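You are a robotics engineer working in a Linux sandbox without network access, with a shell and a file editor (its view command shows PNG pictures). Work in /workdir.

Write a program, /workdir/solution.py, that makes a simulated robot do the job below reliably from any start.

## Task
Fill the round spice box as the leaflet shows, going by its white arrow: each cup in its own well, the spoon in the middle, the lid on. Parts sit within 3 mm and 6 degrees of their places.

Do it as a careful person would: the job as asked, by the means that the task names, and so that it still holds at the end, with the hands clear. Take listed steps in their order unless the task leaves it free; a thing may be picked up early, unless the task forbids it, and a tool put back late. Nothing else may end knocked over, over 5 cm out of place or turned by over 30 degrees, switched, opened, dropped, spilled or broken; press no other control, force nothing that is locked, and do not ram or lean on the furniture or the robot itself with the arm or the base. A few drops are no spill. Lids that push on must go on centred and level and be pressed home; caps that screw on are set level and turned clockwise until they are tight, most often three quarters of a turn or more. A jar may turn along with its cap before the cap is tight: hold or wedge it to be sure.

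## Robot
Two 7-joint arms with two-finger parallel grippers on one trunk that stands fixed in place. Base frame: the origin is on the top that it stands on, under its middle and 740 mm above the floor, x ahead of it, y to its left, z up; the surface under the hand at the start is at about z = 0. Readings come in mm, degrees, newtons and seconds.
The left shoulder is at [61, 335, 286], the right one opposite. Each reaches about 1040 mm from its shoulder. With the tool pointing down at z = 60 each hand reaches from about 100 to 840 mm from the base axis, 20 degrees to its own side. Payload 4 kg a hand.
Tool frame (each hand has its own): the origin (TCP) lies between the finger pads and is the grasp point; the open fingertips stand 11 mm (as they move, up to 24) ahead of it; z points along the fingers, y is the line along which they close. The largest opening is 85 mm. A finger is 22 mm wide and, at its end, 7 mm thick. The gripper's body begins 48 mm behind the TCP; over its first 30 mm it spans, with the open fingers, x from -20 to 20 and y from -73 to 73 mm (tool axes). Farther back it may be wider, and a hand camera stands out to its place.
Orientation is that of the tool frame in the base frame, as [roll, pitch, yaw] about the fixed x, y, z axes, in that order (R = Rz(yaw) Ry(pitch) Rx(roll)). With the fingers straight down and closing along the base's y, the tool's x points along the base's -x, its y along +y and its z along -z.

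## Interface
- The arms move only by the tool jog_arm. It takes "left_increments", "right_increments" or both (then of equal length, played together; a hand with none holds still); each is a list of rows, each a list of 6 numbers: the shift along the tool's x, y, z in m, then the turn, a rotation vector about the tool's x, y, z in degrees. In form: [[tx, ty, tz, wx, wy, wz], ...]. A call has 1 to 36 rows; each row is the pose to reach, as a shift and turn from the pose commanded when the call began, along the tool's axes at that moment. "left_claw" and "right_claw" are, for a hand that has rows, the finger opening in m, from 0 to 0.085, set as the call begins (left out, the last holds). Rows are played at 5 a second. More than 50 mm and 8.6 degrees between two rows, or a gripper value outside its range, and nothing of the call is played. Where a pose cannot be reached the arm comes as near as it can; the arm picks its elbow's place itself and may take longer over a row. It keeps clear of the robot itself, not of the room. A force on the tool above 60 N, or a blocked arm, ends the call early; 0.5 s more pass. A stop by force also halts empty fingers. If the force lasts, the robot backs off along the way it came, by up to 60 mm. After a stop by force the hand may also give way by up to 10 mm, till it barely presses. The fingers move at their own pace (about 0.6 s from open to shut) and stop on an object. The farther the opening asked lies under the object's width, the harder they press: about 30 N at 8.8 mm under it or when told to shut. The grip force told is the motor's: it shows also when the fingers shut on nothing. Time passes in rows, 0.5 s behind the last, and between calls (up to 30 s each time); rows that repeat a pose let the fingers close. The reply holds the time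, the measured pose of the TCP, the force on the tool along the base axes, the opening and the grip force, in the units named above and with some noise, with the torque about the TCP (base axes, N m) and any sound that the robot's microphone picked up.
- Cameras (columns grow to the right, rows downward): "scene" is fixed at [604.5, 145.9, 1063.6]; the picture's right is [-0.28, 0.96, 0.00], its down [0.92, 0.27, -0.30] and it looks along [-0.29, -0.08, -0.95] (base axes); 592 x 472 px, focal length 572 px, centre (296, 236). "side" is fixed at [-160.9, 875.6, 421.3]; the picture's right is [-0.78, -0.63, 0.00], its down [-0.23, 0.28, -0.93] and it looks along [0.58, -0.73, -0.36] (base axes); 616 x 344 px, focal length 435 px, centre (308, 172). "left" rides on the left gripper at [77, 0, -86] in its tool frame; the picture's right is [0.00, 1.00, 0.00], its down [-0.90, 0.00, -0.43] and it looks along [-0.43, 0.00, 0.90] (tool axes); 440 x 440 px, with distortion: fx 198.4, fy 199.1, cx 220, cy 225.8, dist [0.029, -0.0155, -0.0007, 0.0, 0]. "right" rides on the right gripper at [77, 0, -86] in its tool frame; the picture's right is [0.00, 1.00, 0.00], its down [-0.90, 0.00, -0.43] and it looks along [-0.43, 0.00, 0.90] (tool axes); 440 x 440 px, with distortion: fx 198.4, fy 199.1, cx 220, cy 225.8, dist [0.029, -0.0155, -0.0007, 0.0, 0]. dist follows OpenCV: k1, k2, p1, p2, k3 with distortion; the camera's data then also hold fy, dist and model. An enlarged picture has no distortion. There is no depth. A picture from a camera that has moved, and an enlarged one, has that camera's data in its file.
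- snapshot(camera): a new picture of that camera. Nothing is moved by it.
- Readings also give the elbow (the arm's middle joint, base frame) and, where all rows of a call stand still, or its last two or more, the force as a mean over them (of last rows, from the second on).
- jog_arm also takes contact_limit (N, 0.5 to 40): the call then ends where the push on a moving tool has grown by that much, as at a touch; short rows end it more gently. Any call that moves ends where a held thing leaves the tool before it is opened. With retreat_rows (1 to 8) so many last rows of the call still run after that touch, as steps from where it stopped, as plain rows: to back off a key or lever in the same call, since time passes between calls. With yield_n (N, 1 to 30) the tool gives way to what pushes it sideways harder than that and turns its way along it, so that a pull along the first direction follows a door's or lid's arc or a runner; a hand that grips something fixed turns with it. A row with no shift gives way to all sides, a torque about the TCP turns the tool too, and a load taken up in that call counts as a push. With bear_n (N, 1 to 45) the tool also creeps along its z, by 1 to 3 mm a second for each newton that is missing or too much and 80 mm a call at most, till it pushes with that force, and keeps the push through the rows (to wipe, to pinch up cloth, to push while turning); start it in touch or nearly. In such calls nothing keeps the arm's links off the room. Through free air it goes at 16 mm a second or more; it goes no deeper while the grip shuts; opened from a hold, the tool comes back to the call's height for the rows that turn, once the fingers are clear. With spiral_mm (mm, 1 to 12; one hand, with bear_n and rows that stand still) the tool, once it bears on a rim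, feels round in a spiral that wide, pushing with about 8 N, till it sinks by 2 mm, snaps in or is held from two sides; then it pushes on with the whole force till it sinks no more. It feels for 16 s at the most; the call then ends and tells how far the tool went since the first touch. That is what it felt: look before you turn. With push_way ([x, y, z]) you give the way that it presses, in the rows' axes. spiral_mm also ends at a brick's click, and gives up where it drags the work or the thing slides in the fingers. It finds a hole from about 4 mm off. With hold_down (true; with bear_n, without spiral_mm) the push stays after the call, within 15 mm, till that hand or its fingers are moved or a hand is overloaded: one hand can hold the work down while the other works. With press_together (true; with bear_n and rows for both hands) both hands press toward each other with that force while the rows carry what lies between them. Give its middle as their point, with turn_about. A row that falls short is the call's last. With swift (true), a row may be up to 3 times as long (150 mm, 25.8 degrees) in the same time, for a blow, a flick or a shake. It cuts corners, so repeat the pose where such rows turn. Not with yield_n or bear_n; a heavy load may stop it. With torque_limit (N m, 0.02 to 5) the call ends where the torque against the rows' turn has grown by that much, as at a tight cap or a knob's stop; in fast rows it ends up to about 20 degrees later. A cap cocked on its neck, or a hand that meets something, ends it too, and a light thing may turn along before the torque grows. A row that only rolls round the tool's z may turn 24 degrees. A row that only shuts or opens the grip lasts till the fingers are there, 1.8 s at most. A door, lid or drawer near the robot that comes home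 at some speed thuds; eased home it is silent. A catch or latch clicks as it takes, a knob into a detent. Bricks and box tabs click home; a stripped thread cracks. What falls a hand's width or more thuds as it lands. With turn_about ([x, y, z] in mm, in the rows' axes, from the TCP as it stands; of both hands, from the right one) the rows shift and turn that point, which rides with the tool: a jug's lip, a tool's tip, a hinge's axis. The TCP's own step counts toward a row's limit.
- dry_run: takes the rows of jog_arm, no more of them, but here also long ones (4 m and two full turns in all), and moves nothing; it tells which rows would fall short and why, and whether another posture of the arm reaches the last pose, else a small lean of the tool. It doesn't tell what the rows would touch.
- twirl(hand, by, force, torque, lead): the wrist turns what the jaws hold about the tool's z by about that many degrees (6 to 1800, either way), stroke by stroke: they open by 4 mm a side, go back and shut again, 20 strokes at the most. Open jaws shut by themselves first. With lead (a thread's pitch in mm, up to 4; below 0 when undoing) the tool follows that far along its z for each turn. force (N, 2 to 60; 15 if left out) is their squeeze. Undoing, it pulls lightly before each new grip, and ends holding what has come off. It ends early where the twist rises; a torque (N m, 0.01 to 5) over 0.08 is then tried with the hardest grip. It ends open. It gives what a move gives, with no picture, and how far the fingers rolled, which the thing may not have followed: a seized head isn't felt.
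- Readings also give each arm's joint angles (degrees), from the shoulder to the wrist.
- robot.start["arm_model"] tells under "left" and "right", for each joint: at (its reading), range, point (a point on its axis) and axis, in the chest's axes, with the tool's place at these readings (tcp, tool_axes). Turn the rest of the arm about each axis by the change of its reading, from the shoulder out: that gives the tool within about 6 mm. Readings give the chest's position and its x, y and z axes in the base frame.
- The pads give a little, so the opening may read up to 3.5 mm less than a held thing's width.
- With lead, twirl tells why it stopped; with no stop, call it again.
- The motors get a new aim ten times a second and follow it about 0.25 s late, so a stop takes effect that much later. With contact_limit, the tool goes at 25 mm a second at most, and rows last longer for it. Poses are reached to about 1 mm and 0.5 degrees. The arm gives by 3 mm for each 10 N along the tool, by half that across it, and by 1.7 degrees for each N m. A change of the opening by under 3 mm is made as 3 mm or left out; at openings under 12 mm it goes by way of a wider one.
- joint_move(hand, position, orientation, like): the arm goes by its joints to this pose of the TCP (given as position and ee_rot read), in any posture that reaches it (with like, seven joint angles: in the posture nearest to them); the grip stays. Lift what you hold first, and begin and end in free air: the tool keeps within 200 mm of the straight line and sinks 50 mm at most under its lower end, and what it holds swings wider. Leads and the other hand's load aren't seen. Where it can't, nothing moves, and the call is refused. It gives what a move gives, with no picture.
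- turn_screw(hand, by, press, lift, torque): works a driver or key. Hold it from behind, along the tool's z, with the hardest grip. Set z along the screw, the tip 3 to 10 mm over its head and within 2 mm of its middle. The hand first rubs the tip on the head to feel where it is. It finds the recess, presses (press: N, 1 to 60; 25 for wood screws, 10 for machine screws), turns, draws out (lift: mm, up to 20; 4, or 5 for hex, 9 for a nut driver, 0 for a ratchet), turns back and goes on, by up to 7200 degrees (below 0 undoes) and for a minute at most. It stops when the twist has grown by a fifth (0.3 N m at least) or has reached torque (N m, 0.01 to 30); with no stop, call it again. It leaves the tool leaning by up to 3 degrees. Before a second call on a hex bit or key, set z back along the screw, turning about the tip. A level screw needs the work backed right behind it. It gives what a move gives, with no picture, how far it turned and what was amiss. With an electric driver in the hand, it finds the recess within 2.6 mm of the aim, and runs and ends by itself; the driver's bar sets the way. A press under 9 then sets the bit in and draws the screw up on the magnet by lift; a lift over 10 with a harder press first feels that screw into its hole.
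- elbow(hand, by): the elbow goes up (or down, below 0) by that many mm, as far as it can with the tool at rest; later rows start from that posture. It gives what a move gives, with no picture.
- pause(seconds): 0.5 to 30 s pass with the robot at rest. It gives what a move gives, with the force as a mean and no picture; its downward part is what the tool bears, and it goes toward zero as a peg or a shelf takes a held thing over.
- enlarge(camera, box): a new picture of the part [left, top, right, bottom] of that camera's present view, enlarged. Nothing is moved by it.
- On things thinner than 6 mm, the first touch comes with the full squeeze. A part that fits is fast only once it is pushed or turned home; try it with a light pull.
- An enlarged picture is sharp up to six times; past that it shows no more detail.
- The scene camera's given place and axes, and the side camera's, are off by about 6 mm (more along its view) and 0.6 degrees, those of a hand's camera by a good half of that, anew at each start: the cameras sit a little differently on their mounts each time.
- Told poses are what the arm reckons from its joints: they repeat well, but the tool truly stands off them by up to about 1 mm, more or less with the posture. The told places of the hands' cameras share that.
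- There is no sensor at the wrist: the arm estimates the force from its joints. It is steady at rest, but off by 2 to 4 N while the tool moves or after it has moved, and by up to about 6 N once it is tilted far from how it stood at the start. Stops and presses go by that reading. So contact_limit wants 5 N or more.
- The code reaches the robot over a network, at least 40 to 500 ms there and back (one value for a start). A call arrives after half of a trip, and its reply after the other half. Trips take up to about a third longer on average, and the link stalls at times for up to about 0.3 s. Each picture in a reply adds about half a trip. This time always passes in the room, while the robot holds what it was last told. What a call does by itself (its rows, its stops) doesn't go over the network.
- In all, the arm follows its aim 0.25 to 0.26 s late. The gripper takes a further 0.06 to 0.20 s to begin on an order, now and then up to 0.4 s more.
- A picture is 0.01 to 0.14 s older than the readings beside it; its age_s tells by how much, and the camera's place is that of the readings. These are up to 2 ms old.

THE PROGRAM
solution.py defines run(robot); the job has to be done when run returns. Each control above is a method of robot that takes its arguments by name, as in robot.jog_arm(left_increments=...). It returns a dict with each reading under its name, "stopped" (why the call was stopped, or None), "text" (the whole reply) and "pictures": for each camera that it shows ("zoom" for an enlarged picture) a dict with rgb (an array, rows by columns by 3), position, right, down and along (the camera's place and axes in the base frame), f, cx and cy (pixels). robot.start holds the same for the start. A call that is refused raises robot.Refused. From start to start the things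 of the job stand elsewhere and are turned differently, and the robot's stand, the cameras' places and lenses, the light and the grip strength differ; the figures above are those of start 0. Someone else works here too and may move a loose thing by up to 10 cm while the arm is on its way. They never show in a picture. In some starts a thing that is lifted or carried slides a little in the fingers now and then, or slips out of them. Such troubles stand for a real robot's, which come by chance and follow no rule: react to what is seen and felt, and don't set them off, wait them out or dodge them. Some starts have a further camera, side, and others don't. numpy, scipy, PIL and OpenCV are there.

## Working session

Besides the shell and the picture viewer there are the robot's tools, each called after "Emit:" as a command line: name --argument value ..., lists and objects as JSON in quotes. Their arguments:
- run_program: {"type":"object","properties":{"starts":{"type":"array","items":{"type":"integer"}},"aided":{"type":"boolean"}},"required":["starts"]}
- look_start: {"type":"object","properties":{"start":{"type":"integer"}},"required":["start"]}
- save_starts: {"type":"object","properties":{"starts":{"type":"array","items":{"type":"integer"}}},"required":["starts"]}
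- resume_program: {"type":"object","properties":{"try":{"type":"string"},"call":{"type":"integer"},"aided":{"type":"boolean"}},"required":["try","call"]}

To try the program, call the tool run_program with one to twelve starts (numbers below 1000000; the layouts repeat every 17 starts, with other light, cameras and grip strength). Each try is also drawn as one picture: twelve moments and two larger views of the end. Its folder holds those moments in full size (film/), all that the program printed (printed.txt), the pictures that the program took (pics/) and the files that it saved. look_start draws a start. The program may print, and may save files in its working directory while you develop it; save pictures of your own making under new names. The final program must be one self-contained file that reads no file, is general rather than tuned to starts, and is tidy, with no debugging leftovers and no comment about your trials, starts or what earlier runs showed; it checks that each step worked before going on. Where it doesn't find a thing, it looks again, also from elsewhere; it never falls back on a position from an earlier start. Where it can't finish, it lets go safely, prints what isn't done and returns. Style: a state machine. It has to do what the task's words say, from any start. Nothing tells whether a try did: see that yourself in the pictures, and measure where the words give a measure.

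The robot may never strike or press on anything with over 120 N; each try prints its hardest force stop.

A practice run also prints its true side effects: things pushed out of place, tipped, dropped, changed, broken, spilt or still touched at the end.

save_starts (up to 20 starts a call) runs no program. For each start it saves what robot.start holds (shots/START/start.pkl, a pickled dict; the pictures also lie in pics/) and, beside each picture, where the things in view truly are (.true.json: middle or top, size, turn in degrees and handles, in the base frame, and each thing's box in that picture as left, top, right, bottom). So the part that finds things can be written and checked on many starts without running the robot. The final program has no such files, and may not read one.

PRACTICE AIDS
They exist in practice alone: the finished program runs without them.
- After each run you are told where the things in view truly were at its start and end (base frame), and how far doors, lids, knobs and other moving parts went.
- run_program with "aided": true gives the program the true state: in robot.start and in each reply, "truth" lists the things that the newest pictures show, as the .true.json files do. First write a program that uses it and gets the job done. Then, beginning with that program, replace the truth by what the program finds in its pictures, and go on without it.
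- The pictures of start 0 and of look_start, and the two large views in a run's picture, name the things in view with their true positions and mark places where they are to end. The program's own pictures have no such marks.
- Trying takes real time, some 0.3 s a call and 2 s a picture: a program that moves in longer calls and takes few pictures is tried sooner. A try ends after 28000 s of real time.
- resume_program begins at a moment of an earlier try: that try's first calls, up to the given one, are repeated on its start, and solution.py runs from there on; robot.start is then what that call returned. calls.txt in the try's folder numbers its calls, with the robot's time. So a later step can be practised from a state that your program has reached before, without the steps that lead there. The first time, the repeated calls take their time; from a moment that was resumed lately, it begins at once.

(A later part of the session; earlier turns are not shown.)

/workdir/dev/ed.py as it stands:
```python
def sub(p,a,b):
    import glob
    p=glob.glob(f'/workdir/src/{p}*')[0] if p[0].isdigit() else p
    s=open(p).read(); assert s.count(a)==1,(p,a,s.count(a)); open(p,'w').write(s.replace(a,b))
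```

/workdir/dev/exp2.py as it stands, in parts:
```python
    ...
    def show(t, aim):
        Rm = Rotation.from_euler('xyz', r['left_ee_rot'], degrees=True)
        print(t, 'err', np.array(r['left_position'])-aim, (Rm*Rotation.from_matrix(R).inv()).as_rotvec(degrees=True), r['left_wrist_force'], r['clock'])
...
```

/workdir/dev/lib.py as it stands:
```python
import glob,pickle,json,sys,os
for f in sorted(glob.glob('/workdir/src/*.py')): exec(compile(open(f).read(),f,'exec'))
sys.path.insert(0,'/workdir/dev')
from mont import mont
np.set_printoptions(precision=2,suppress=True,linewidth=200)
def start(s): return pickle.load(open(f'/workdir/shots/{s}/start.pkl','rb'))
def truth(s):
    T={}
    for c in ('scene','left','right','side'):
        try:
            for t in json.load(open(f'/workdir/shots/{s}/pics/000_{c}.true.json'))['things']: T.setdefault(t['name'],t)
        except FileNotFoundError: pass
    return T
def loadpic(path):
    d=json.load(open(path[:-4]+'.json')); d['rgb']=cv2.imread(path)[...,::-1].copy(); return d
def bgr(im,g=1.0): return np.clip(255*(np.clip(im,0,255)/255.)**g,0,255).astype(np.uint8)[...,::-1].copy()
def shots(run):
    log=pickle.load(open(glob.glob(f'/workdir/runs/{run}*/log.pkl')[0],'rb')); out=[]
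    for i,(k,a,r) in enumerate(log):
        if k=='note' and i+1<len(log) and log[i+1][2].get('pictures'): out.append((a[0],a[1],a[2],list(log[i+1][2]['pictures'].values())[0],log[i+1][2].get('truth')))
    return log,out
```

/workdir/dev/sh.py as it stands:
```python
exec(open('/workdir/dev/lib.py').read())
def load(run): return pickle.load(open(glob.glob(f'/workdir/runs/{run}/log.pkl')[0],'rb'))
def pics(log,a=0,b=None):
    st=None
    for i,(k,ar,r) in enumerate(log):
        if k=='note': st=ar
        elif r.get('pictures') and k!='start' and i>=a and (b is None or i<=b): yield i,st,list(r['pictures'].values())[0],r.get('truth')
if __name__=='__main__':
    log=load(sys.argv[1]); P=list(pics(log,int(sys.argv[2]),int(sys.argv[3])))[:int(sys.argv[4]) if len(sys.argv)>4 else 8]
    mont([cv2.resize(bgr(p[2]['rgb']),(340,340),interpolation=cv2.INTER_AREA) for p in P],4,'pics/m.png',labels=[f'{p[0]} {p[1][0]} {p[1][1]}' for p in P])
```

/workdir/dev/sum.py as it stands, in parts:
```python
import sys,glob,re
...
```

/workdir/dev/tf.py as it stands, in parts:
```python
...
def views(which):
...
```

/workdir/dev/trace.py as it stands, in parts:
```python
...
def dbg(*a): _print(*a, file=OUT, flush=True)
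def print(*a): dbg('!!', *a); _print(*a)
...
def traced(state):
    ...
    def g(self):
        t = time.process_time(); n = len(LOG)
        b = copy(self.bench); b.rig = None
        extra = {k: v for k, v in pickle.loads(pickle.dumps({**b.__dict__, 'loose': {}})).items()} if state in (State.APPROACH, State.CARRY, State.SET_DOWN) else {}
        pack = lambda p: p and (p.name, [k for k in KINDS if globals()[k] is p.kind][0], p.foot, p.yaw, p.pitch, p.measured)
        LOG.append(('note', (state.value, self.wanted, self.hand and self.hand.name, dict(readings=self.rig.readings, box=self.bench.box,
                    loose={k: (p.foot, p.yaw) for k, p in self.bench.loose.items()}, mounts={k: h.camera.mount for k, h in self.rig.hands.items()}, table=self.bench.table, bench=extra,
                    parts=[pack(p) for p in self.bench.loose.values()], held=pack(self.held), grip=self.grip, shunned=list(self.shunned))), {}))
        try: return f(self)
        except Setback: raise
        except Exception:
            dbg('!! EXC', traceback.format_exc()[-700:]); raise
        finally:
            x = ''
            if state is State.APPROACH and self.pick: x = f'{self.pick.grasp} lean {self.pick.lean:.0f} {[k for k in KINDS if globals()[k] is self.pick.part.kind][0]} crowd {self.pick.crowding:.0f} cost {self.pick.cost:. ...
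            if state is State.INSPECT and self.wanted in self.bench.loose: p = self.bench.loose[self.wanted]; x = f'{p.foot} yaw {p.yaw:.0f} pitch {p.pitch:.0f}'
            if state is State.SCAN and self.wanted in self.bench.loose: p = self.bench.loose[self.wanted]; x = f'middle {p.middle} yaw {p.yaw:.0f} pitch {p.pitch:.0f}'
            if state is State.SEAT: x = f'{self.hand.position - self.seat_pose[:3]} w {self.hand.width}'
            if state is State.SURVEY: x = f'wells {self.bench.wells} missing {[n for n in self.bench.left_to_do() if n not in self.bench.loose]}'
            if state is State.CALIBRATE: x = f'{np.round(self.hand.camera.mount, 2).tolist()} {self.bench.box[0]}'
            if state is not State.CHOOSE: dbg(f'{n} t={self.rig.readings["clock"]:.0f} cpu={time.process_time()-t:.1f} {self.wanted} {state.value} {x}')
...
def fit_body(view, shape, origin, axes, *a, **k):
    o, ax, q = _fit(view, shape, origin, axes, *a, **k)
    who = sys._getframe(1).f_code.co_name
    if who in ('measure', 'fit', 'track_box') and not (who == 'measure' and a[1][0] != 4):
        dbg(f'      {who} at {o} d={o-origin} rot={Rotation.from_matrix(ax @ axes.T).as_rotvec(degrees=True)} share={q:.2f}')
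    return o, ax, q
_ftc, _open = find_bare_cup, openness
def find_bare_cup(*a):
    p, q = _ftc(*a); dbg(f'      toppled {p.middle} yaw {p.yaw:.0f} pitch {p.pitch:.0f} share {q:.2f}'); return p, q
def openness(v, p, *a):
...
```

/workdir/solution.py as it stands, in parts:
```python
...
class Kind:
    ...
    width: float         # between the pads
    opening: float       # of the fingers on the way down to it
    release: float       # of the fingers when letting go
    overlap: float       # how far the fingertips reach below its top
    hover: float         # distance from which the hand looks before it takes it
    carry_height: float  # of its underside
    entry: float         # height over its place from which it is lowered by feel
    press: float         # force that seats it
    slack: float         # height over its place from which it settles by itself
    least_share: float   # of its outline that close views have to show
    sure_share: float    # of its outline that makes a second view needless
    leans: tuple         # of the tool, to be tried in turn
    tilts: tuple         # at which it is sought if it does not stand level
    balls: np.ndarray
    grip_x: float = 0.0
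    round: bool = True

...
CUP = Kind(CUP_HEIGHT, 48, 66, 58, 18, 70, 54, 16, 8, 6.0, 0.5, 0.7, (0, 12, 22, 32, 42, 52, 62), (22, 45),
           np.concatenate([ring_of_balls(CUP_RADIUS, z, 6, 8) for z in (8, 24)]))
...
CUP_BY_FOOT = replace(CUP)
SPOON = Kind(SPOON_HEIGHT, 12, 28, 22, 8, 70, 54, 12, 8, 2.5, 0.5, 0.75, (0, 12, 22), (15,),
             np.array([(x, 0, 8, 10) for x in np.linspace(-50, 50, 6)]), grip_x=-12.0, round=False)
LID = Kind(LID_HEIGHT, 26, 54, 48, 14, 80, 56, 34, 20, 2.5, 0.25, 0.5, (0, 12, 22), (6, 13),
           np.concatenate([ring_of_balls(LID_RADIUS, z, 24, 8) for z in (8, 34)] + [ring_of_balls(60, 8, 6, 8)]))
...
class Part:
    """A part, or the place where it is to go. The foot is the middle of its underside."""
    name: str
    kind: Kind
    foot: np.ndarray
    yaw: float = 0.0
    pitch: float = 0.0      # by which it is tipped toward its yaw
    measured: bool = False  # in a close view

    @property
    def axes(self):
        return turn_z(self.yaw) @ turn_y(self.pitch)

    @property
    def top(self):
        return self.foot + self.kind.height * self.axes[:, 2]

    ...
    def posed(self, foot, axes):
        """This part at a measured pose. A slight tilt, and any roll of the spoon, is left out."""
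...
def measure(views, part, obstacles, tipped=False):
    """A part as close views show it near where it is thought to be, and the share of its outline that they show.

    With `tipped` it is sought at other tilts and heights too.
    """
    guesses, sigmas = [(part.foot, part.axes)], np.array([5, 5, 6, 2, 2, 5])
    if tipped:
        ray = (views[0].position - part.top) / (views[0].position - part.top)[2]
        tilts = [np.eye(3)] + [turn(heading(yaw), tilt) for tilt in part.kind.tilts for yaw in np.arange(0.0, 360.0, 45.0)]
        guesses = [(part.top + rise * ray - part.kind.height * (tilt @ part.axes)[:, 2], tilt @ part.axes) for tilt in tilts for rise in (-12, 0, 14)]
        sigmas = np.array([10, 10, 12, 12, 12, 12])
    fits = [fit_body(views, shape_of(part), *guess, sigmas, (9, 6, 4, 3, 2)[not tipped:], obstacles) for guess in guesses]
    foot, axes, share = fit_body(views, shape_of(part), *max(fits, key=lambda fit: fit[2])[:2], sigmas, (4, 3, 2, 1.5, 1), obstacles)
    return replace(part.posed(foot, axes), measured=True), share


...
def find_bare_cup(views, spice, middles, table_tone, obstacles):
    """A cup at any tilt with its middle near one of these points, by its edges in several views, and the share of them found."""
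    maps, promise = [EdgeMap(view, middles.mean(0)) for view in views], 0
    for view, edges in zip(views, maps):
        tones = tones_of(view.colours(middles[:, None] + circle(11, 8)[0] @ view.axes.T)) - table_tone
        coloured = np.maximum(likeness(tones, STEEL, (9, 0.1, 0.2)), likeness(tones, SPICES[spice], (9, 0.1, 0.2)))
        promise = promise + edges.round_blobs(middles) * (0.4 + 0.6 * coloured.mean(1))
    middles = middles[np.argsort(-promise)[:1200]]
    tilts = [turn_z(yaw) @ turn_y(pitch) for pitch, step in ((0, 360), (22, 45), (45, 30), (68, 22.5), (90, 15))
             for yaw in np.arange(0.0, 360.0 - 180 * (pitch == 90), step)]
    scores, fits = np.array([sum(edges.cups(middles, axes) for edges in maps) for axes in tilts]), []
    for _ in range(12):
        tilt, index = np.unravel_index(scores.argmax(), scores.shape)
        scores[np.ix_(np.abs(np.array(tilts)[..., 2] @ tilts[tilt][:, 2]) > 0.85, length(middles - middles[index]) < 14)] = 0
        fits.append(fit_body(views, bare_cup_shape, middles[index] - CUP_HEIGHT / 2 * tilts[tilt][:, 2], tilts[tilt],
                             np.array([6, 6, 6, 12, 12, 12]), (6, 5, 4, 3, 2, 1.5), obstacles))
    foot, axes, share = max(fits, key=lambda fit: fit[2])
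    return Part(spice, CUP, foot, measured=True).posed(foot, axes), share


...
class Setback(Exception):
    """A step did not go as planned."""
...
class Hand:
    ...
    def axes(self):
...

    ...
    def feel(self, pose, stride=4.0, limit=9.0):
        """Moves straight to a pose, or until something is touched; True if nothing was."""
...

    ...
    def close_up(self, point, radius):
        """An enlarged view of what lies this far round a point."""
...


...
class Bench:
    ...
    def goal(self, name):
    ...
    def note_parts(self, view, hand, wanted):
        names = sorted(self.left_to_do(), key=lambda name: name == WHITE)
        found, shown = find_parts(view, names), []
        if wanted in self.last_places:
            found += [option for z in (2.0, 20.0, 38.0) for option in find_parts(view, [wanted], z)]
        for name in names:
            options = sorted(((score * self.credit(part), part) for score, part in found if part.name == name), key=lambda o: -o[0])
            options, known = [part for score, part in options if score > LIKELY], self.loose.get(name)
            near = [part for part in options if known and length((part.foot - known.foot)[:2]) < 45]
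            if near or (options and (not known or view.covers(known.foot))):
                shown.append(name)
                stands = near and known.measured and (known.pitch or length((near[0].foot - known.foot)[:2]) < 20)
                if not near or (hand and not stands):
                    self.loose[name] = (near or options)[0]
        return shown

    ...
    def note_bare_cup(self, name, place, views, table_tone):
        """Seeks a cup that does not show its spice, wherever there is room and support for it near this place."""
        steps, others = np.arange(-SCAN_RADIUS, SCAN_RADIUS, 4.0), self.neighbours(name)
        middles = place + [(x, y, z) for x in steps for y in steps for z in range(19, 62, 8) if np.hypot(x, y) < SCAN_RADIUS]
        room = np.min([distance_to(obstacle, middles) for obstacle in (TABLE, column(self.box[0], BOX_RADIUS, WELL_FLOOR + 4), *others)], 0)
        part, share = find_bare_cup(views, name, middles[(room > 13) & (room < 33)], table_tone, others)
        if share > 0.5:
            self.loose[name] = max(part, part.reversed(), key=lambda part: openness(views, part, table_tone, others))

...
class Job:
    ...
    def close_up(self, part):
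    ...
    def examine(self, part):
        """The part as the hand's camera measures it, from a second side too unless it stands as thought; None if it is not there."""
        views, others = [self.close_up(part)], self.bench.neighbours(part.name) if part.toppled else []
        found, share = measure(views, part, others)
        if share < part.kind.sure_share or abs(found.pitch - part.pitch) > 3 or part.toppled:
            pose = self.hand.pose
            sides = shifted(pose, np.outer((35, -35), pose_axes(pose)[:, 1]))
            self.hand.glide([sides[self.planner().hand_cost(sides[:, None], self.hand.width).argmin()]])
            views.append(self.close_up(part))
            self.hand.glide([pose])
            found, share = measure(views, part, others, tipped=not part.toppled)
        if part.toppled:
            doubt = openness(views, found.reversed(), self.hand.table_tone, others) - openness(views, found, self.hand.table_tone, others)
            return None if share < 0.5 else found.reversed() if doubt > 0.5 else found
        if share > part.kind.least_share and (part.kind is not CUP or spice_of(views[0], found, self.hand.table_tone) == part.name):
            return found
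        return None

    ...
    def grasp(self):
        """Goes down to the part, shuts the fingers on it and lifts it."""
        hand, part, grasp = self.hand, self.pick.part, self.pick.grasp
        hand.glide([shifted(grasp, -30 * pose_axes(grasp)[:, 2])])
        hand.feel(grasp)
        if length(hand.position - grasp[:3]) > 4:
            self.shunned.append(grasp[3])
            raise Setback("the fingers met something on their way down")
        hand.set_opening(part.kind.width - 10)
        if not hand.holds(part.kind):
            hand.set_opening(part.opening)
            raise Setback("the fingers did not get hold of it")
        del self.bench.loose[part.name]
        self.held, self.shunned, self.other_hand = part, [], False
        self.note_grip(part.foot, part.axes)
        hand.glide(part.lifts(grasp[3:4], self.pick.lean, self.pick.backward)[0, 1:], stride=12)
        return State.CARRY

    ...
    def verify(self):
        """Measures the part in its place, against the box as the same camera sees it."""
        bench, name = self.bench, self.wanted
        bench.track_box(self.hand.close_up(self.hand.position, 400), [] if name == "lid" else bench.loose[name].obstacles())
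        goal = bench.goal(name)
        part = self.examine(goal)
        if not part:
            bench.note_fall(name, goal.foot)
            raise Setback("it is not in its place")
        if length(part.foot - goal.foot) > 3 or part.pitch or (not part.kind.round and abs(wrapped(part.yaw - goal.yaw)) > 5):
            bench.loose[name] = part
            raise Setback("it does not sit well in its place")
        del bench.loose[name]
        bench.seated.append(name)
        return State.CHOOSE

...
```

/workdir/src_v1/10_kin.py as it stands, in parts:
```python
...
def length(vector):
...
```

Emit:
run_program --starts '[300,301,302,303,304,305,306,307]' --aided true

```text
start 300: the program ran to its end; ended at 498 s after 239 calls; force stops 0; side effects: none; picture: runs/022_start300/film.png
truly, at the start (base frame, mm): spice box middle [358.0, 58.0, 10.0], turned -86.0 degrees; turmeric cup middle [306.0, 240.0, 20.0], turned -90.0 degrees; clove cup middle [470.0, 404.0, 20.0], turned -90.0 degrees; rose petal cup middle [128.0, 455.0, 16.0], turned 115.0 degrees; cardamom cup middle [388.0, 404.0, 20.0], turned -90.0 degrees; chilli cup middle [470.0, 322.0, 20.0], turned -90.0 degrees; rock sugar cup middle [306.0, 372.0, 20.0], turned 176.0 degrees; cinnamon cup middle [388.0, 240.0, 20.0], turned -90.0 degrees; dried peel cup middle [470.0, 240.0, 20.0], turned -90.0 degrees; spice spoon middle [388.0, 322.0, 18.0], turned -90.0 degrees; clear lid middle [379.0, -212.0, 31.0], turned -81.0 degrees; spice box leaflet middle [621.0, 36.0, 133.0], turned -90.0 degrees; napkin middle [315.0, 543.0, 20.0], its own corners [[324.0, 557.0, 1.0], [218.0, 487.0, 3.0], [215.0, 583.0, 8.0], [319.0, 518.0, 54.0]], 19% lying open; cup tray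 middle [388.0, 322.0, 7.0], turned -90.0 degrees
truly, at the end (base frame, mm): spice box middle [358.0, 58.0, 10.0], turned -86.0 degrees; turmeric cup middle [394.0, -12.0, 24.0], turned -150.0 degrees; clove cup middle [432.0, 34.0, 24.0], turned -136.0 degrees; rose petal cup middle [428.0, 94.0, 24.0], turned 36.0 degrees; cardamom cup middle [382.0, 132.0, 24.0], turned -138.0 degrees; chilli cup middle [323.0, 127.0, 24.0], turned -116.0 degrees; rock sugar cup middle [284.0, 82.0, 24.0], turned 106.0 degrees; cinnamon cup middle [288.0, 22.0, 24.0], turned -174.0 degrees; dried peel cup middle [334.0, -17.0, 24.0], turned -120.0 degrees; spice spoon middle [358.0, 58.0, 22.0], turned -86.0 degrees; clear lid middle [358.0, 58.0, 43.0], turned -43.0 degrees; napkin middle [315.0, 543.0, 20.0], its own corners [[324.0, 557.0, 1.0], [218.0, 487.0, 3.0], [215.0, 583.0, 8.0], [319.0, 518.0, 54.0]], 19% lying open; cup tray middle [388.0, 322.0, 7.0], turned -90.0 degrees
chilli: stopped in row 6 (left hand): the held thing left the tool; the commanded pose is now the measured one
The box is filled and its lid is on.

start 301: the program ran to its end; ended at 452 s after 232 calls; force stops 0; side effects: none; picture: runs/022_start301/film.png
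truly, at the start (base frame, mm): spice box middle [374.0, -51.0, 10.0], turned -86.0 degrees; turmeric cup middle [212.0, 179.0, 16.0], turned -154.0 degrees; clove cup middle [470.0, 304.0, 20.0], turned -90.0 degrees; rose petal cup middle [306.0, 304.0, 20.0], turned -90.0 degrees; cardamom cup middle [388.0, 304.0, 20.0], turned -90.0 degrees; chilli cup middle [485.0, 209.0, 20.0], turned -161.0 degrees; rock sugar cup middle [174.0, 258.0, 16.0], turned -160.0 degrees; cinnamon cup middle [388.0, 140.0, 20.0], turned -90.0 degrees; dried peel cup middle [470.0, 140.0, 20.0], turned -90.0 degrees; spice spoon middle [388.0, 222.0, 18.0], turned -90.0 degrees; clear lid middle [394.0, -314.0, 31.0], turned -92.0 degrees; spice box leaflet middle [627.0, -60.0, 133.0], turned -89.0 degrees; cup tray middle [388.0, 222.0, 7.0], turned -90.0 degrees; napkin middle [315.0, 443.0, 20.0], its own corners [[324.0, 457.0, 1.0], [218.0, 387.0, 3.0], [215.0, 483.0, 8.0], [319.0, 418.0, 54.0]], 19% lying open
truly, at the end (base frame, mm): spice box middle [374.0, -51.0, 10.0], turned -86.0 degrees; turmeric cup middle [409.0, -122.0, 24.0], turned -67.0 degrees; clove cup middle [448.0, -76.0, 24.0], turned -95.0 degrees; rose petal cup middle [443.0, -16.0, 24.0], turned -114.0 degrees; cardamom cup middle [398.0, 23.0, 24.0], turned -125.0 degrees; chilli cup middle [339.0, 18.0, 24.0], turned -167.0 degrees; rock sugar cup middle [300.0, -27.0, 24.0], turned 154.0 degrees; cinnamon cup middle [304.0, -86.0, 24.0], turned -174.0 degrees; dried peel cup middle [349.0, -125.0, 24.0], turned -130.0 degrees; spice spoon middle [374.0, -52.0, 22.0], turned -86.0 degrees; clear lid middle [374.0, -51.0, 43.0], turned -46.0 degrees; napkin middle [315.0, 443.0, 20.0], its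 own corners [[324.0, 457.0, 1.0], [218.0, 387.0, 3.0], [215.0, 483.0, 8.0], [319.0, 418.0, 54.0]], 19% lying open; cup tray middle [388.0, 222.0, 7.0], turned -90.0 degrees
clove: stopped in row 5 (left hand): the held thing left the tool; the commanded pose is now the measured one
The box is filled and its lid is on.

start 302: the program ran to its end; ended at 417 s after 218 calls; force stops 0; side effects: none; picture: runs/022_start302/film.png
truly, at the start (base frame, mm): spice box middle [318.0, -2.0, 10.0], turned -89.0 degrees; turmeric cup middle [256.0, 190.0, 20.0], turned -90.0 degrees; clove cup middle [420.0, 354.0, 20.0], turned -90.0 degrees; rose petal cup middle [256.0, 354.0, 20.0], turned -90.0 degrees; cardamom cup middle [338.0, 354.0, 20.0], turned -90.0 degrees; chilli cup middle [395.0, 287.0, 20.0], turned 105.0 degrees; rock sugar cup middle [269.0, 282.0, 20.0], turned 148.0 degrees; cinnamon cup middle [338.0, 190.0, 20.0], turned -90.0 degrees; dried peel cup middle [420.0, 190.0, 20.0], turned -90.0 degrees; spice spoon middle [338.0, 272.0, 18.0], turned -90.0 degrees; clear lid middle [319.0, -257.0, 31.0], turned -90.0 degrees; spice box leaflet middle [570.0, 2.0, 133.0], turned -90.0 degrees; napkin middle [265.0, 493.0, 20.0], its own corners [[274.0, 507.0, 1.0], [168.0, 437.0, 3.0], [165.0, 533.0, 8.0], [269.0, 468.0, 54.0]], 19% lying open; cup tray middle [338.0, 272.0, 7.0], turned -90.0 degrees
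truly, at the end (base frame, mm): spice box middle [318.0, -2.0, 10.0], turned -90.0 degrees; turmeric cup middle [348.0, -75.0, 24.0], turned -25.0 degrees; clove cup middle [391.0, -32.0, 24.0], turned -96.0 degrees; rose petal cup middle [391.0, 28.0, 24.0], turned -106.0 degrees; cardamom cup middle [348.0, 70.0, 24.0], turned -138.0 degrees; chilli cup middle [288.0, 69.0, 24.0], turned 109.0 degrees; rock sugar cup middle [246.0, 26.0, 24.0], turned 87.0 degrees; cinnamon cup middle [246.0, -33.0, 24.0], turned -174.0 degrees; dried peel cup middle [289.0, -75.0, 24.0], turned -110.0 degrees; spice spoon middle [318.0, -2.0, 22.0], turned -90.0 degrees; clear lid middle [318.0, -2.0, 43.0], turned -54.0 degrees; napkin middle [265.0, 493.0, 20.0], its own corners [[274.0, 507.0, 1.0], [168.0, 437.0, 3.0], [165.0, 533.0, 8.0], [269.0, 468.0, 54.0]], 19% lying open; cup tray middle [338.0, 272.0, 7.0], turned -90.0 degrees
The box is filled and its lid is on.

start 303: the program ran to its end; ended at 527 s after 247 calls; force stops 0; side effects: none; picture: runs/022_start303/film.png
truly, at the start (base frame, mm): spice box middle [383.0, -155.0, 10.0], turned -88.0 degrees; turmeric cup middle [306.0, 40.0, 20.0], turned -90.0 degrees; clove cup middle [470.0, 204.0, 20.0], turned -90.0 degrees; rose petal cup middle [168.0, 263.0, 16.0], turned -67.0 degrees; cardamom cup middle [407.0, 202.0, 20.0], turned -84.0 degrees; chilli cup middle [449.0, 128.0, 20.0], turned 24.0 degrees; rock sugar cup middle [85.0, 231.0, 16.0], turned 44.0 degrees; cinnamon cup middle [388.0, 40.0, 20.0], turned -90.0 degrees; dried peel cup middle [470.0, 40.0, 20.0], turned -90.0 degrees; spice spoon middle [388.0, 122.0, 18.0], turned -90.0 degrees; clear lid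 middle [371.0, -410.0, 31.0], turned -91.0 degrees; spice box leaflet middle [620.0, -148.0, 133.0], turned -90.0 degrees; cup tray middle [388.0, 122.0, 7.0], turned -90.0 degrees; napkin middle [315.0, 343.0, 20.0], its own corners [[324.0, 357.0, 1.0], [218.0, 287.0, 3.0], [215.0, 383.0, 8.0], [319.0, 318.0, 54.0]], 19% lying open
truly, at the end (base frame, mm): spice box middle [383.0, -155.0, 10.0], turned -88.0 degrees; turmeric cup middle [415.0, -226.0, 24.0], turned 180.0 degrees; clove cup middle [456.0, -182.0, 24.0], turned -154.0 degrees; rose petal cup middle [455.0, -123.0, 24.0], turned 53.0 degrees; cardamom cup middle [411.0, -82.0, 24.0], turned -100.0 degrees; chilli cup middle [351.0, -85.0, 24.0], turned 28.0 degrees; rock sugar cup middle [310.0, -129.0, 24.0], turned -174.0 degrees; cinnamon cup middle [312.0, -188.0, 24.0], turned -90.0 degrees; dried peel cup middle [356.0, -229.0, 24.0], turned -72.0 degrees; spice spoon middle [383.0, -155.0, 22.0], turned -88.0 degrees; clear lid middle [383.0, -156.0, 43.0], turned -45.0 degrees; napkin middle [315.0, 343.0, 20.0], its own corners [[324.0, 357.0, 1.0], [218.0, 287.0, 3.0], [215.0, 383.0, 8.0], [319.0, 318.0, 54.0]], 19% lying open; cup tray middle [388.0, 122.0, 7.0], turned -90.0 degrees
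clove: stopped in row 20 (left hand): the held thing left the tool; the commanded pose is now the measured one
rock sugar: stopped in row 5 (left hand): the held thing left the tool; the commanded pose is now the measured one
The box is filled and its lid is on.

start 304: the program ran to its end; ended at 546 s after 251 calls; force stops 0; side effects: none; picture: runs/022_start304/film.png
truly, at the start (base frame, mm): spice box middle [355.0, -65.0, 10.0], turned -93.0 degrees; turmeric cup middle [212.0, 98.0, 16.0], turned -99.0 degrees; clove cup middle [474.0, 317.0, 20.0], turned 13.0 degrees; rose petal cup middle [302.0, 292.0, 20.0], turned -160.0 degrees; cardamom cup middle [388.0, 304.0, 20.0], turned -90.0 degrees; chilli cup middle [441.0, 240.0, 20.0], turned -89.0 degrees; rock sugar cup middle [176.0, 271.0, 16.0], turned 146.0 degrees; cinnamon cup middle [388.0, 140.0, 20.0], turned -90.0 degrees; dried peel cup middle [470.0, 140.0, 20.0], turned -90.0 degrees; spice spoon middle [388.0, 222.0, 18.0], turned -90.0 degrees; clear lid middle [388.0, -318.0, 31.0], turned -90.0 degrees; spice box leaflet middle [620.0, -48.0, 133.0], turned -90.0 degrees; cup tray middle [388.0, 222.0, 7.0], turned -90.0 degrees; napkin middle [315.0, 443.0, 20.0], its own corners [[324.0, 457.0, 1.0], [218.0, 387.0, 3.0], [215.0, 483.0, 8.0], [319.0, 418.0, 54.0]], 19% lying open
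truly, at the end (base frame, mm): spice box middle [355.0, -65.0, 10.0], turned -93.0 degrees; turmeric cup middle [382.0, -138.0, 24.0], turned -99.0 degrees; clove cup middle [426.0, -99.0, 24.0], turned 5.0 degrees; rose petal cup middle [429.0, -39.0, 24.0], turned -176.0 degrees; cardamom cup middle [389.0, 6.0, 24.0], turned -119.0 degrees; chilli cup middle [329.0, 9.0, 24.0], turned -86.0 degrees; rock sugar cup middle [285.0, -32.0, 24.0], turned 103.0 degrees; cinnamon cup middle [283.0, -91.0, 24.0], turned 174.0 degrees; dried peel cup middle [322.0, -135.0, 24.0], turned -126.0 degrees; spice spoon middle [356.0, -65.0, 22.0], turned -93.0 degrees; clear lid middle [355.0, -64.0, 43.0], turned -42.0 degrees; napkin middle [315.0, 443.0, 20.0], its own corners [[324.0, 457.0, 1.0], [218.0, 387.0, 3.0], [215.0, 483.0, 8.0], [319.0, 418.0, 54.0]], 19% lying open; cup tray middle [388.0, 222.0, 7.0], turned -90.0 degrees
cardamom: stopped in row 11 (left hand): the held thing left the tool; the commanded pose is now the measured one
clove: stopped in row 9 (left hand): the held thing left the tool; the commanded pose is now the measured one
lid: stopped in row 6 (right hand): the held thing left the tool; the commanded pose is now the measured one
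The box is filled and its lid is on.

start 305: the program ran to its end; ended at 441 s after 231 calls; force stops 0; side effects: none; picture: runs/022_start305/film.png
truly, at the start (base frame, mm): spice box middle [351.0, -74.0, 10.0], turned -91.0 degrees; turmeric cup middle [306.0, 140.0, 20.0], turned -90.0 degrees; clove cup middle [470.0, 304.0, 20.0], turned -90.0 degrees; rose petal cup middle [179.0, 394.0, 16.0], turned 9.0 degrees; cardamom cup middle [348.0, 310.0, 20.0], turned -117.0 degrees; chilli cup middle [466.0, 233.0, 20.0], turned -171.0 degrees; rock sugar cup middle [306.0, 222.0, 20.0], turned -90.0 degrees; cinnamon cup middle [388.0, 140.0, 20.0], turned -90.0 degrees; dried peel cup middle [470.0, 140.0, 20.0], turned -90.0 degrees; spice spoon middle [388.0, 222.0, 18.0], turned -90.0 degrees; clear lid middle [388.0, -318.0, 31.0], turned -90.0 degrees; spice box leaflet middle [620.0, -48.0, 133.0], turned -90.0 degrees; cup tray middle [388.0, 222.0, 7.0], turned -90.0 degrees; napkin middle [315.0, 443.0, 20.0], its own corners [[324.0, 457.0, 1.0], [218.0, 387.0, 3.0], [215.0, 483.0, 8.0], [319.0, 418.0, 54.0]], 19% lying open
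truly, at the end (base frame, mm): spice box middle [351.0, -74.0, 10.0], turned -91.0 degrees; turmeric cup middle [380.0, -147.0, 24.0], turned -92.0 degrees; clove cup middle [422.0, -105.0, 24.0], turned -125.0 degrees; rose petal cup middle [423.0, -46.0, 24.0], turned -90.0 degrees; cardamom cup middle [382.0, -2.0, 24.0], turned -147.0 degrees; chilli cup middle [322.0, -2.0, 24.0], turned 103.0 degrees; rock sugar cup middle [279.0, -44.0, 24.0], turned -98.0 degrees; cinnamon cup middle [279.0, -103.0, 24.0], turned -175.0 degrees; dried peel cup middle [320.0, -146.0, 24.0], turned -130.0 degrees; spice spoon middle [350.0, -74.0, 22.0], turned -91.0 degrees; clear lid middle [351.0, -74.0, 43.0], turned -42.0 degrees; napkin middle [315.0, 443.0, 20.0], its own corners [[324.0, 457.0, 1.0], [218.0, 387.0, 3.0], [215.0, 483.0, 8.0], [319.0, 418.0, 54.0]], 19% lying open; cup tray middle [388.0, 222.0, 7.0], turned -90.0 degrees
clove: stopped in row 7 (left hand): the held thing left the tool; the commanded pose is now the measured one
The box is filled and its lid is on.

start 306: the program ran to its end; ended at 429 s after 228 calls; force stops 0; side effects: none; picture: runs/022_start306/film.png
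truly, at the start (base frame, mm): spice box middle [373.0, 42.0, 10.0], turned -86.0 degrees; turmeric cup middle [195.0, 197.0, 16.0], turned 13.0 degrees; clove cup middle [485.0, 387.0, 20.0], turned 96.0 degrees; rose petal cup middle [142.0, 451.0, 16.0], turned 94.0 degrees; cardamom cup middle [388.0, 404.0, 20.0], turned -90.0 degrees; chilli cup middle [470.0, 322.0, 20.0], turned -90.0 degrees; rock sugar cup middle [306.0, 360.0, 20.0], turned -74.0 degrees; cinnamon cup middle [388.0, 240.0, 20.0], turned -90.0 degrees; dried peel cup middle [478.0, 256.0, 20.0], turned -104.0 degrees; spice spoon middle [388.0, 322.0, 18.0], turned -90.0 degrees; clear lid middle [388.0, -218.0, 31.0], turned -90.0 degrees; spice box leaflet middle [631.0, 77.0, 133.0], turned -89.0 degrees; napkin middle [315.0, 543.0, 20.0], its own corners [[324.0, 557.0, 1.0], [218.0, 487.0, 3.0], [215.0, 583.0, 8.0], [319.0, 518.0, 54.0]], 19% lying open; cup tray middle [388.0, 322.0, 7.0], turned -90.0 degrees; letter tray middle [598.0, 517.0, -168.0], turned -90.0 degrees
truly, at the end (base frame, mm): spice box middle [373.0, 42.0, 10.0], turned -86.0 degrees; turmeric cup middle [409.0, -27.0, 24.0], turned 89.0 degrees; clove cup middle [447.0, 18.0, 24.0], turned 58.0 degrees; rose petal cup middle [442.0, 78.0, 24.0], turned -6.0 degrees; cardamom cup middle [397.0, 117.0, 24.0], turned -138.0 degrees; chilli cup middle [337.0, 112.0, 24.0], turned -106.0 degrees; rock sugar cup middle [298.0, 66.0, 24.0], turned -144.0 degrees; cinnamon cup middle [304.0, 7.0, 24.0], turned -174.0 degrees; dried peel cup middle [349.0, -32.0, 24.0], turned -152.0 degrees; spice spoon middle [373.0, 43.0, 22.0], turned -85.0 degrees; clear lid middle [372.0, 43.0, 43.0], turned -65.0 degrees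; napkin middle [315.0, 543.0, 20.0], its own corners [[324.0, 557.0, 1.0], [218.0, 487.0, 3.0], [215.0, 583.0, 8.0], [319.0, 518.0, 54.0]], 19% lying open; cup tray middle [388.0, 322.0, 7.0], turned -90.0 degrees
clove: the fingers met something on their way down
The box is filled and its lid is on.

start 307: the program ran to its end; ended at 575 s after 248 calls; force stops 0; side effects: none; picture: runs/022_start307/film.png
truly, at the start (base frame, mm): spice box middle [365.0, 45.0, 10.0], turned -89.0 degrees; turmeric cup middle [306.0, 240.0, 20.0], turned -90.0 degrees; clove cup middle [470.0, 404.0, 20.0], turned -90.0 degrees; rose petal cup middle [207.0, 388.0, 16.0], turned -82.0 degrees; cardamom cup middle [388.0, 404.0, 20.0], turned -90.0 degrees; chilli cup middle [470.0, 322.0, 20.0], turned -90.0 degrees; rock sugar cup middle [333.0, 336.0, 20.0], turned 75.0 degrees; cinnamon cup middle [388.0, 240.0, 20.0], turned -90.0 degrees; dried peel cup middle [470.0, 240.0, 20.0], turned -90.0 degrees; spice spoon middle [388.0, 322.0, 18.0], turned -90.0 degrees; clear lid middle [376.0, -209.0, 31.0], turned -93.0 degrees; spice box leaflet middle [620.0, 52.0, 133.0], turned -90.0 degrees; napkin middle [315.0, 543.0, 20.0], its own corners [[324.0, 557.0, 1.0], [218.0, 487.0, 3.0], [215.0, 583.0, 8.0], [319.0, 518.0, 54.0]], 19% lying open; cup tray middle [388.0, 322.0, 7.0], turned -90.0 degrees
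truly, at the end (base frame, mm): spice box middle [365.0, 45.0, 10.0], turned -90.0 degrees; turmeric cup middle [396.0, -26.0, 24.0], turned -62.0 degrees; clove cup middle [437.0, 15.0, 24.0], turned -86.0 degrees; rose petal cup middle [437.0, 75.0, 24.0], turned -115.0 degrees; cardamom cup middle [394.0, 117.0, 24.0], turned -138.0 degrees; chilli cup middle [335.0, 116.0, 24.0], turned -150.0 degrees; rock sugar cup middle [293.0, 75.0, 24.0], turned 12.0 degrees; cinnamon cup middle [294.0, 14.0, 24.0], turned -174.0 degrees; dried peel cup middle [336.0, -28.0, 24.0], turned -132.0 degrees; spice spoon middle [365.0, 45.0, 22.0], turned -89.0 degrees; clear lid middle [364.0, 44.0, 43.0], turned -69.0 degrees; napkin middle [315.0, 543.0, 20.0], its own corners [[324.0, 557.0, 1.0], [218.0, 487.0, 3.0], [215.0, 583.0, 8.0], [319.0, 518.0, 54.0]], 19% lying open; cup tray middle [388.0, 322.0, 7.0], turned -90.0 degrees
rock sugar: stopped in row 7 (left hand): the held thing left the tool; the commanded pose is now the measured one
rock sugar: it does not sit well in its place
The box is filled and its lid is on.
```

```bash
cd /workdir; export OMP_NUM_THREADS=1; python3 dev/sum.py 022; grep -A22 "clove approach" runs/022_start306/out.txt | head -34 | cut -c1-160; echo; awk '/rock sugar approach/{f=1} /chilli approach/{f=0} f' runs/022_start307/out.txt | cut -c1-150 | grep -v track_box
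```

```text
022_start300 OK | rose petal searchx3, turmeric alignx2, chilli approachx2 | [245]chilli: the held thing left the tool
022_start301 OK | clove approachx2, chilli approachx2 | [86]clove: the held thing left the tool
022_start302 OK |  | 
022_start303 OK | cardamom approachx2, clove approachx2, rock sugar approachx2 | [96]clove: the held thing left the tool ; [235]rock sugar: the held thing left the tool
022_start304 OK | cardamom approachx2, clove approachx2, lid approachx2 | [32]cardamom: the held thing left the tool ; [106]clove: the held thing left the tool ; [329]lid: the held thing left the tool
022_start305 OK | cardamom approachx2, clove approachx2 | [91]clove: the held thing left the tool
022_start306 OK | clove approachx2 | [86]clove: the fingers met something on their way down
022_start307 OK | rock sugar approachx3, rock sugar alignx2 | [196]rock sugar: the held thing left the tool ; [228]rock sugar: it does not sit well in its place
80 t=132 cpu=0.8 clove approach [484.8 386.6  38.3 100.    0. ] lean 0 CUP crowd 5 cost 51
      measure at [484.6 387.1   4.3] d=[-0.   0.2  0.3] rot=[ 0. -0.  0.] share=1.00
83 t=132 cpu=0.7 clove inspect [484.6 387.2   4.3] yaw 108 pitch 0
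86 t=136 cpu=0.0 clove grasp 
!! clove: the fingers met something on their way down
89 t=138 cpu=0.7 clove recover 
93 t=143 cpu=0.8 clove approach [462.4 407.3  38.3 120.    0. ] lean 0 CUP crowd 4 cost 45
      measure at [462.3 407.2   4.5] d=[-0.1  0.1  0.3] rot=[0. 0. 0.] share=1.00
96 t=143 cpu=0.6 clove inspect [462.3 407.2   4.5] yaw 122 pitch 0
99 t=152 cpu=0.0 clove grasp 
104 t=159 cpu=1.6 clove carry 
      track_box at [372.8  42.8   0.2] d=[0.7 0.3 0.2] rot=[-0.   0.  -0.1] share=0.98
      fit at [445.6  17.8  53.4] d=[ 0.  -0.2 -0.2] rot=[-0.5  0.1 -0. ] share=1.00
      fit at [445.6  17.7  53.3] d=[-0.  -0.1 -0.1] rot=[-0.1  0.  -0. ] share=1.00
107 t=159 cpu=0.2 clove align 
110 t=164 cpu=0.0 clove seat [0.4 0.1 0.2] w 47.7
113 t=168 cpu=0.0 clove release 
      track_box at [372.8  42.6   0.2] d=[ 0.  -0.2  0.2] rot=[-0.  0. -0.] share=0.93
      measure at [446.9  18.2   8.3] d=[0.  0.1 0.1] rot=[ 0.  0. -0.] share=1.00
116 t=168 cpu=0.2 clove verify 
120 t=184 cpu=0.8 turmeric approach [203.5 196.3  39.6 140.   12. ] lean 12 CUP crowd 4 cost 117
      measure at [194.8 197.1   0.4] d=[ 0.  -0.  -0.1] rot=[-0. -0. -0.] share=1.00
124 t=184 cpu=0.8 turmeric inspect [194.8 197.1   0.4] yaw -171 pitch 0
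127 t=194 cpu=0.0 turmeric grasp 
132 t=201 cpu=1.1 turmeric carry 
      track_box at [373.3  42.5  -0. ] d=[ 0.5 -0.1 -0. ] rot=[-0.  -0.   0.2] share=0.86
      fit at [407.3 -27.3  53.8] d=[-0.4 -0.3 -0.2] rot=[-0.1 -0.  -0. ] share=1.00
      fit at [407.3 -27.4  53.8] d=[-0.  -0.1  0. ] rot=[-0.1  0.  -0. ] share=1.00
135 t=201 cpu=0.2 turmeric align 

190 t=317 cpu=0.8 rock sugar approach [330.7 337.7  38.1 190.1   0. ] lean 0 CUP crowd 5 cost 100
      measure at [330.6 335.6   7.7] d=[-0.6 -0.5  2. ] rot=[-0.2 -0.2 -0. ] share=0.88
193 t=317 cpu=0.6 rock sugar inspect [330.3 335.6   7.7] yaw 169 pitch 0
   # 200 jog_arm stopped: stopped in row 7 (left hand): the held thing left the tool; the commanded pose is now the measured one
196 t=329 cpu=0.0 rock sugar grasp 
!! rock sugar: stopped in row 7 (left hand): the held thing left the tool; the commanded pose is now the measured one
201 t=332 cpu=1.6 rock sugar recover 
205 t=338 cpu=0.7 rock sugar approach [335.5 341.1  38.2 180.    0. ] lean 0 CUP crowd 5 cost 93
      measure at [332.7 339.3   7.7] d=[-0.7 -0.5  3. ] rot=[-0.3 -0.2 -0. ] share=0.92
208 t=338 cpu=0.9 rock sugar inspect [332.5 339.3   7.7] yaw 165 pitch 0
211 t=350 cpu=0.0 rock sugar grasp 
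216 t=357 cpu=1.5 rock sugar carry 
      fit at [291.6  74.1  52.1] d=[-0.4  0.3 -1.1] rot=[ 1.3  0.1 -0. ] share=0.64
      fit at [291.6  73.4  51.3] d=[-0.  -0.7 -0.8] rot=[-0.2 -0.2 -0. ] share=0.68
      fit at [291.   77.2  54.1] d=[ 0.4 -1.4  0.9] rot=[3.5 1.1 0. ] share=0.64
      fit at [290.8  77.4  54.3] d=[-0.1  0.2  0.2] rot=[ 0.3  0.  -0. ] share=0.61
      fit at [292.4  71.3  49.9] d=[-1.3  2.3 -3.4] rot=[-0.8 -0.7  0. ] share=0.84
      fit at [292.3  70.9  49.4] d=[-0.1 -0.5 -0.5] rot=[-0.2 -0.2  0. ] share=0.93
      fit at [292.1  73.7  52.3] d=[-0.  -0.1 -0.9] rot=[-0.2 -0.1  0. ] share=0.55
      fit at [292.2  73.3  52. ] d=[ 0.1 -0.4 -0.3] rot=[-0.3 -0.1  0. ] share=0.57
      fit at [291.3  75.6  52.6] d=[-0.8  1.8 -0.6] rot=[-3.7 -1.5 -0. ] share=0.59
      fit at [291.2  75.4  52.5] d=[-0.1 -0.3 -0.1] rot=[-0.1 -0.2 -0. ] share=0.66
      fit at [290.9  77.1  55.4] d=[ 0.4 -1.4  2.1] rot=[ 0.1 -0.   0. ] share=0.50
      fit at [290.9  77.1  55.6] d=[-0.  -0.   0.2] rot=[-0.2 -0.1  0. ] share=0.55
      fit at [290.6  78.1  54.8] d=[ 0.1 -0.4  1.6] rot=[-2.2 -0.8 -0. ] share=0.64
      fit at [290.6  78.2  55.1] d=[-0.1  0.1  0.2] rot=[-0.1 -0.   0. ] share=0.59
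      fit at [293.4  69.1  52.6] d=[-0.3  0.  -0.7] rot=[ 1. -0.  0.] share=0.41
      fit at [292.7  70.1  48.9] d=[-0.7  1.1 -3.6] rot=[3.8 1.1 0. ] share=0.93
      fit at [293.6  69.2  52.4] d=[-0.1  0.2 -0.8] rot=[-0.6 -0.2 -0. ] share=0.30
      fit at [292.6  71.9  49.8] d=[-1.   2.6 -2.6] rot=[-0.5 -0.2 -0. ] share=0.55
219 t=357 cpu=0.7 rock sugar align 
222 t=365 cpu=0.0 rock sugar seat [-0.  -0.6  0.1] w 47.6
225 t=369 cpu=0.0 rock sugar release 
      measure at [291.   74.1  10.4] d=[0.1 0.1 0.4] rot=[-0.2 -0.4  0. ] share=1.00
228 t=369 cpu=0.2 rock sugar verify 
!! rock sugar: it does not sit well in its place
231 t=374 cpu=1.8 rock sugar recover 
235 t=385 cpu=0.9 rock sugar approach [290.6  74.3  46.1 246.3   0. ] lean 0 CUP crowd 11 cost 58
      measure at [291.4  72.9   9.4] d=[-0.1  0.1  0.1] rot=[ 0.1  0.1 -0. ] share=0.88
238 t=385 cpu=1.2 rock sugar inspect [291.5  72.8   9.4] yaw -59 pitch 0
241 t=397 cpu=0.0 rock sugar grasp 
246 t=400 cpu=1.4 rock sugar carry 
      fit at [291.6  72.4  52.5] d=[ 0.1 -0.4 -1.6] rot=[-0.5  0.4 -0. ] share=0.68
      fit at [291.8  72.6  52.3] d=[ 0.2  0.2 -0.2] rot=[ 0.1  0.  -0. ] share=0.77
      fit at [290.6  69.9  54.8] d=[0.7 1.8 0.7] rot=[-2.3  0.8 -0. ] share=0.57
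      fit at [291.   70.4  54.2] d=[ 0.3  0.5 -0.6] rot=[-0.6  0.3 -0. ] share=0.66
      fit at [292.4  75.3  52. ] d=[-0.6 -2.2 -2.1] rot=[ 2.8 -0.8  0. ] share=0.64
      fit at [292.2  74.3  50.8] d=[-0.3 -1.  -1.2] rot=[-1.9  0.6  0. ] share=0.71
      fit at [292.1  74.5  52.6] d=[ 0.7  1.7 -1.5] rot=[-4.4  1.6  0. ] share=0.61
      fit at [292.   73.8  51.2] d=[-0.1 -0.6 -1.4] rot=[-1.7  0.6  0. ] share=0.68
      fit at [291.2  71.4  53.2] d=[-0.2 -1.4 -0.9] rot=[ 4.2 -1.2 -0. ] share=0.67
      fit at [291.6  71.7  53. ] d=[ 0.3  0.3 -0.3] rot=[ 1.2 -0.2 -0. ] share=0.80
      fit at [289.7  67.4  52.2] d=[-0.2 -0.6 -1.9] rot=[-0.5  0.1 -0. ] share=0.43
      fit at [289.8  67.6  51.9] d=[ 0.1  0.2 -0.3] rot=[ 0. -0. -0.] share=0.39
      fit at [290.4  69.2  55.3] d=[0.5 1.2 1.2] rot=[ 2.8 -0.8 -0. ] share=0.68
      fit at [290.6  69.6  54.9] d=[ 0.2  0.4 -0.3] rot=[ 0.3 -0.  -0. ] share=0.61
      fit at [293.1  77.5  54.4] d=[ 0.1 -0.1  0.3] rot=[ 0.7 -0.   0. ] share=0.52
      fit at [293.2  77.6  54.6] d=[0.1 0.1 0.1] rot=[ 0.3 -0.   0. ] share=0.50
      fit at [292.9  77.1  53.2] d=[-0.1 -0.5 -0.9] rot=[-0.5  0.2 -0. ] share=0.33
      fit at [293.   77.2  53. ] d=[ 0.1  0.1 -0.3] rot=[ 0.2  0.  -0. ] share=0.30
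248 t=400 cpu=0.8 rock sugar align 
251 t=408 cpu=0.0 rock sugar seat [ 0.6 -0.4 -0. ] w 47.6
254 t=413 cpu=0.0 rock sugar release 
      measure at [292.7  73.5   9. ] d=[-0.1 -0.   0.6] rot=[ 0.1  0.  -0. ] share=0.75
257 t=413 cpu=0.2 rock sugar verify 
```

```bash
cd /workdir; export OMP_NUM_THREADS=1; cat > dev/moves.py <<'E'
exec(open('/workdir/dev/sh.py').read().split("if __name__")[0])
for d in sorted(glob.glob(f'/workdir/runs/{sys.argv[1]}_*')):
    log=load(d.split('/')[-1]); last={}; st=None; held=None
    for i,(k,a,r) in enumerate(log):
        if k=='note': st=a; continue
        for t in r.get('truth',[]) or []:
            c=np.array(t['centre']); n=t['name']
            if n in last and length((c-last[n])[:2])>8 and abs(c[2]-last[n][2])<5 and c[2]<35 and st:
                h=st[2]; print(d.split('/')[-1],i,k,st[:2],n,last[n],c,'tool',r.get(f'{h}_position'),'prev',prev)
            last[n]=c
        if st and st[2] and f'{st[2]}_position' in r: prev=(k,r[f'{st[2]}_position'])
E
python3 dev/moves.py 022
```

```text
022_start301 236 joint_move ('approach', 'chilli') chilli cup [485. 209.  20.] [451. 292.  20.] tool [486.9, 211.3, 107.9] prev ('joint_move', [363.9, 69.4, 80.2])
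022_start303 23 joint_move ('approach', 'cardamom') cardamom cup [407. 202.  20.] [326. 186.  20.] tool [410.3, 206.5, 107.9] prev ('jog_arm', [384.2, -158.4, 179.9])
022_start305 22 joint_move ('approach', 'cardamom') cardamom cup [348. 310.  20.] [335. 282.  20.] tool [348.8, 305.9, 106.9] prev ('jog_arm', [346.0, -74.9, 179.6])
022_start306 87 jog_arm ('grasp', 'clove') clove cup [485. 387.  20.] [462. 407.  20.] tool [484.3, 387.1, 70.1] prev ('jog_arm', [484.8, 386.8, 108.3])
```

```bash
cd /workdir; export OMP_NUM_THREADS=1; python3 - <<'E'
exec(open('dev/ed.py').read())
sub('13','''    pitch: float = 0.0      # by which it is tipped toward its yaw
    measured: bool = False  # in a close view
''','''    pitch: float = 0.0  # by which it is tipped toward its yaw
    share: float = 0.0  # of its outline that close views have confirmed
''')
sub('24','''    """A part as close views show it near where it is thought to be, and the share of its outline that they show.

    With `tipped` it is sought at other tilts and heights too.
    """
''','''    """A part as close views show it near where it is thought to be. With `tipped` it is sought at other tilts and heights too."""
''')
sub('24','''    return replace(part.posed(foot, axes), measured=True), share''','''    return replace(part.posed(foot, axes), share=share)''')
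sub('24','''    return Part(spice, CUP, foot, measured=True).posed(foot, axes), share''','''    return Part(spice, CUP, foot, share=share).posed(foot, axes)''')
sub('24','''by its edges in several views, and the share of them found."""''','''by its edges in several views."""''')
sub('50','''known.measured and''','''known.share and''')
sub('50','''        part, share = find_bare_cup(views, name, middles[(room > 13) & (room < 33)], table_tone, others)
        if share > 0.5:''','''        part = find_bare_cup(views, name, middles[(room > 13) & (room < 33)], table_tone, others)
        if part.share > 0.5:''')
sub('60','''        found, share = measure(views, part, others)
        if share < part.kind.sure_share''','''        found = measure(views, part, others)
        if found.share < part.kind.sure_share''')
sub('60','''            found, share = measure(views, part, others, tipped''','''            found = measure(views, part, others, tipped''')
sub('60','''None if share < 0.5 else''','''None if found.share < 0.5 else''')
sub('60','''        if share > part.kind.least_share and''','''        if found.share > part.kind.least_share and''')
sub('60','''        hand.feel(grasp)
''','''        if not part.toppled and measure([self.close_up(part)], part, []).share < 0.4 * part.share:
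            raise Setback("it has been moved")
        hand.feel(grasp)
''')
sub('60','''"""Goes down to the part, shuts the fingers on it and lifts it."""''','''"""Goes down to the part, with a last look on the way, shuts the fingers on it and lifts it."""''')
sub('60','''length(part.foot - goal.foot) > 3 or''','''length(part.foot - goal.foot) > part.kind.slack or''')
sub('13','''# height over its place from which it settles by itself''','''# how near to its place it has to seem, to be surely in it''')
sub('13','70, 54, 12, 8, 2.5,','70, 54, 12, 8, 3.0,')
sub('13','80, 56, 34, 20, 2.5,','80, 56, 34, 20, 3.0,')
sub('dev/trace.py','p.measured','p.share')
sub('dev/trace.py',"p, q = _ftc(*a); dbg(f'      toppled {p.middle} yaw {p.yaw:.0f} pitch {p.pitch:.0f} share {q:.2f}'); return p, q","p = _ftc(*a); dbg(f'      toppled {p.middle} yaw {p.yaw:.0f} pitch {p.pitch:.0f} share {p.share:.2f}'); return p")
sub('dev/trace.py',"""    if who in ('measure', 'fit', 'track_box')""","""    if who in ('measure', 'track_box')""")
sub('dev/trace.py',"""_ftc, _open =""","""_held = measure_held
def measure_held(view, part, frame):
    o, ax = _held(view, part, frame); dbg(f'      held at {o} d={(o-part.foot)@frame} rot={Rotation.from_matrix(ax @ part.axes.T).as_rotvec(degrees=True)@frame}'); return o, ax
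_ftc, _open =""")
E
cat src/*.py dev/trace.py > solution.py; python3 -c "exec(open('solution.py').read())"; rm -f out.txt
```

```text
(no output)
```

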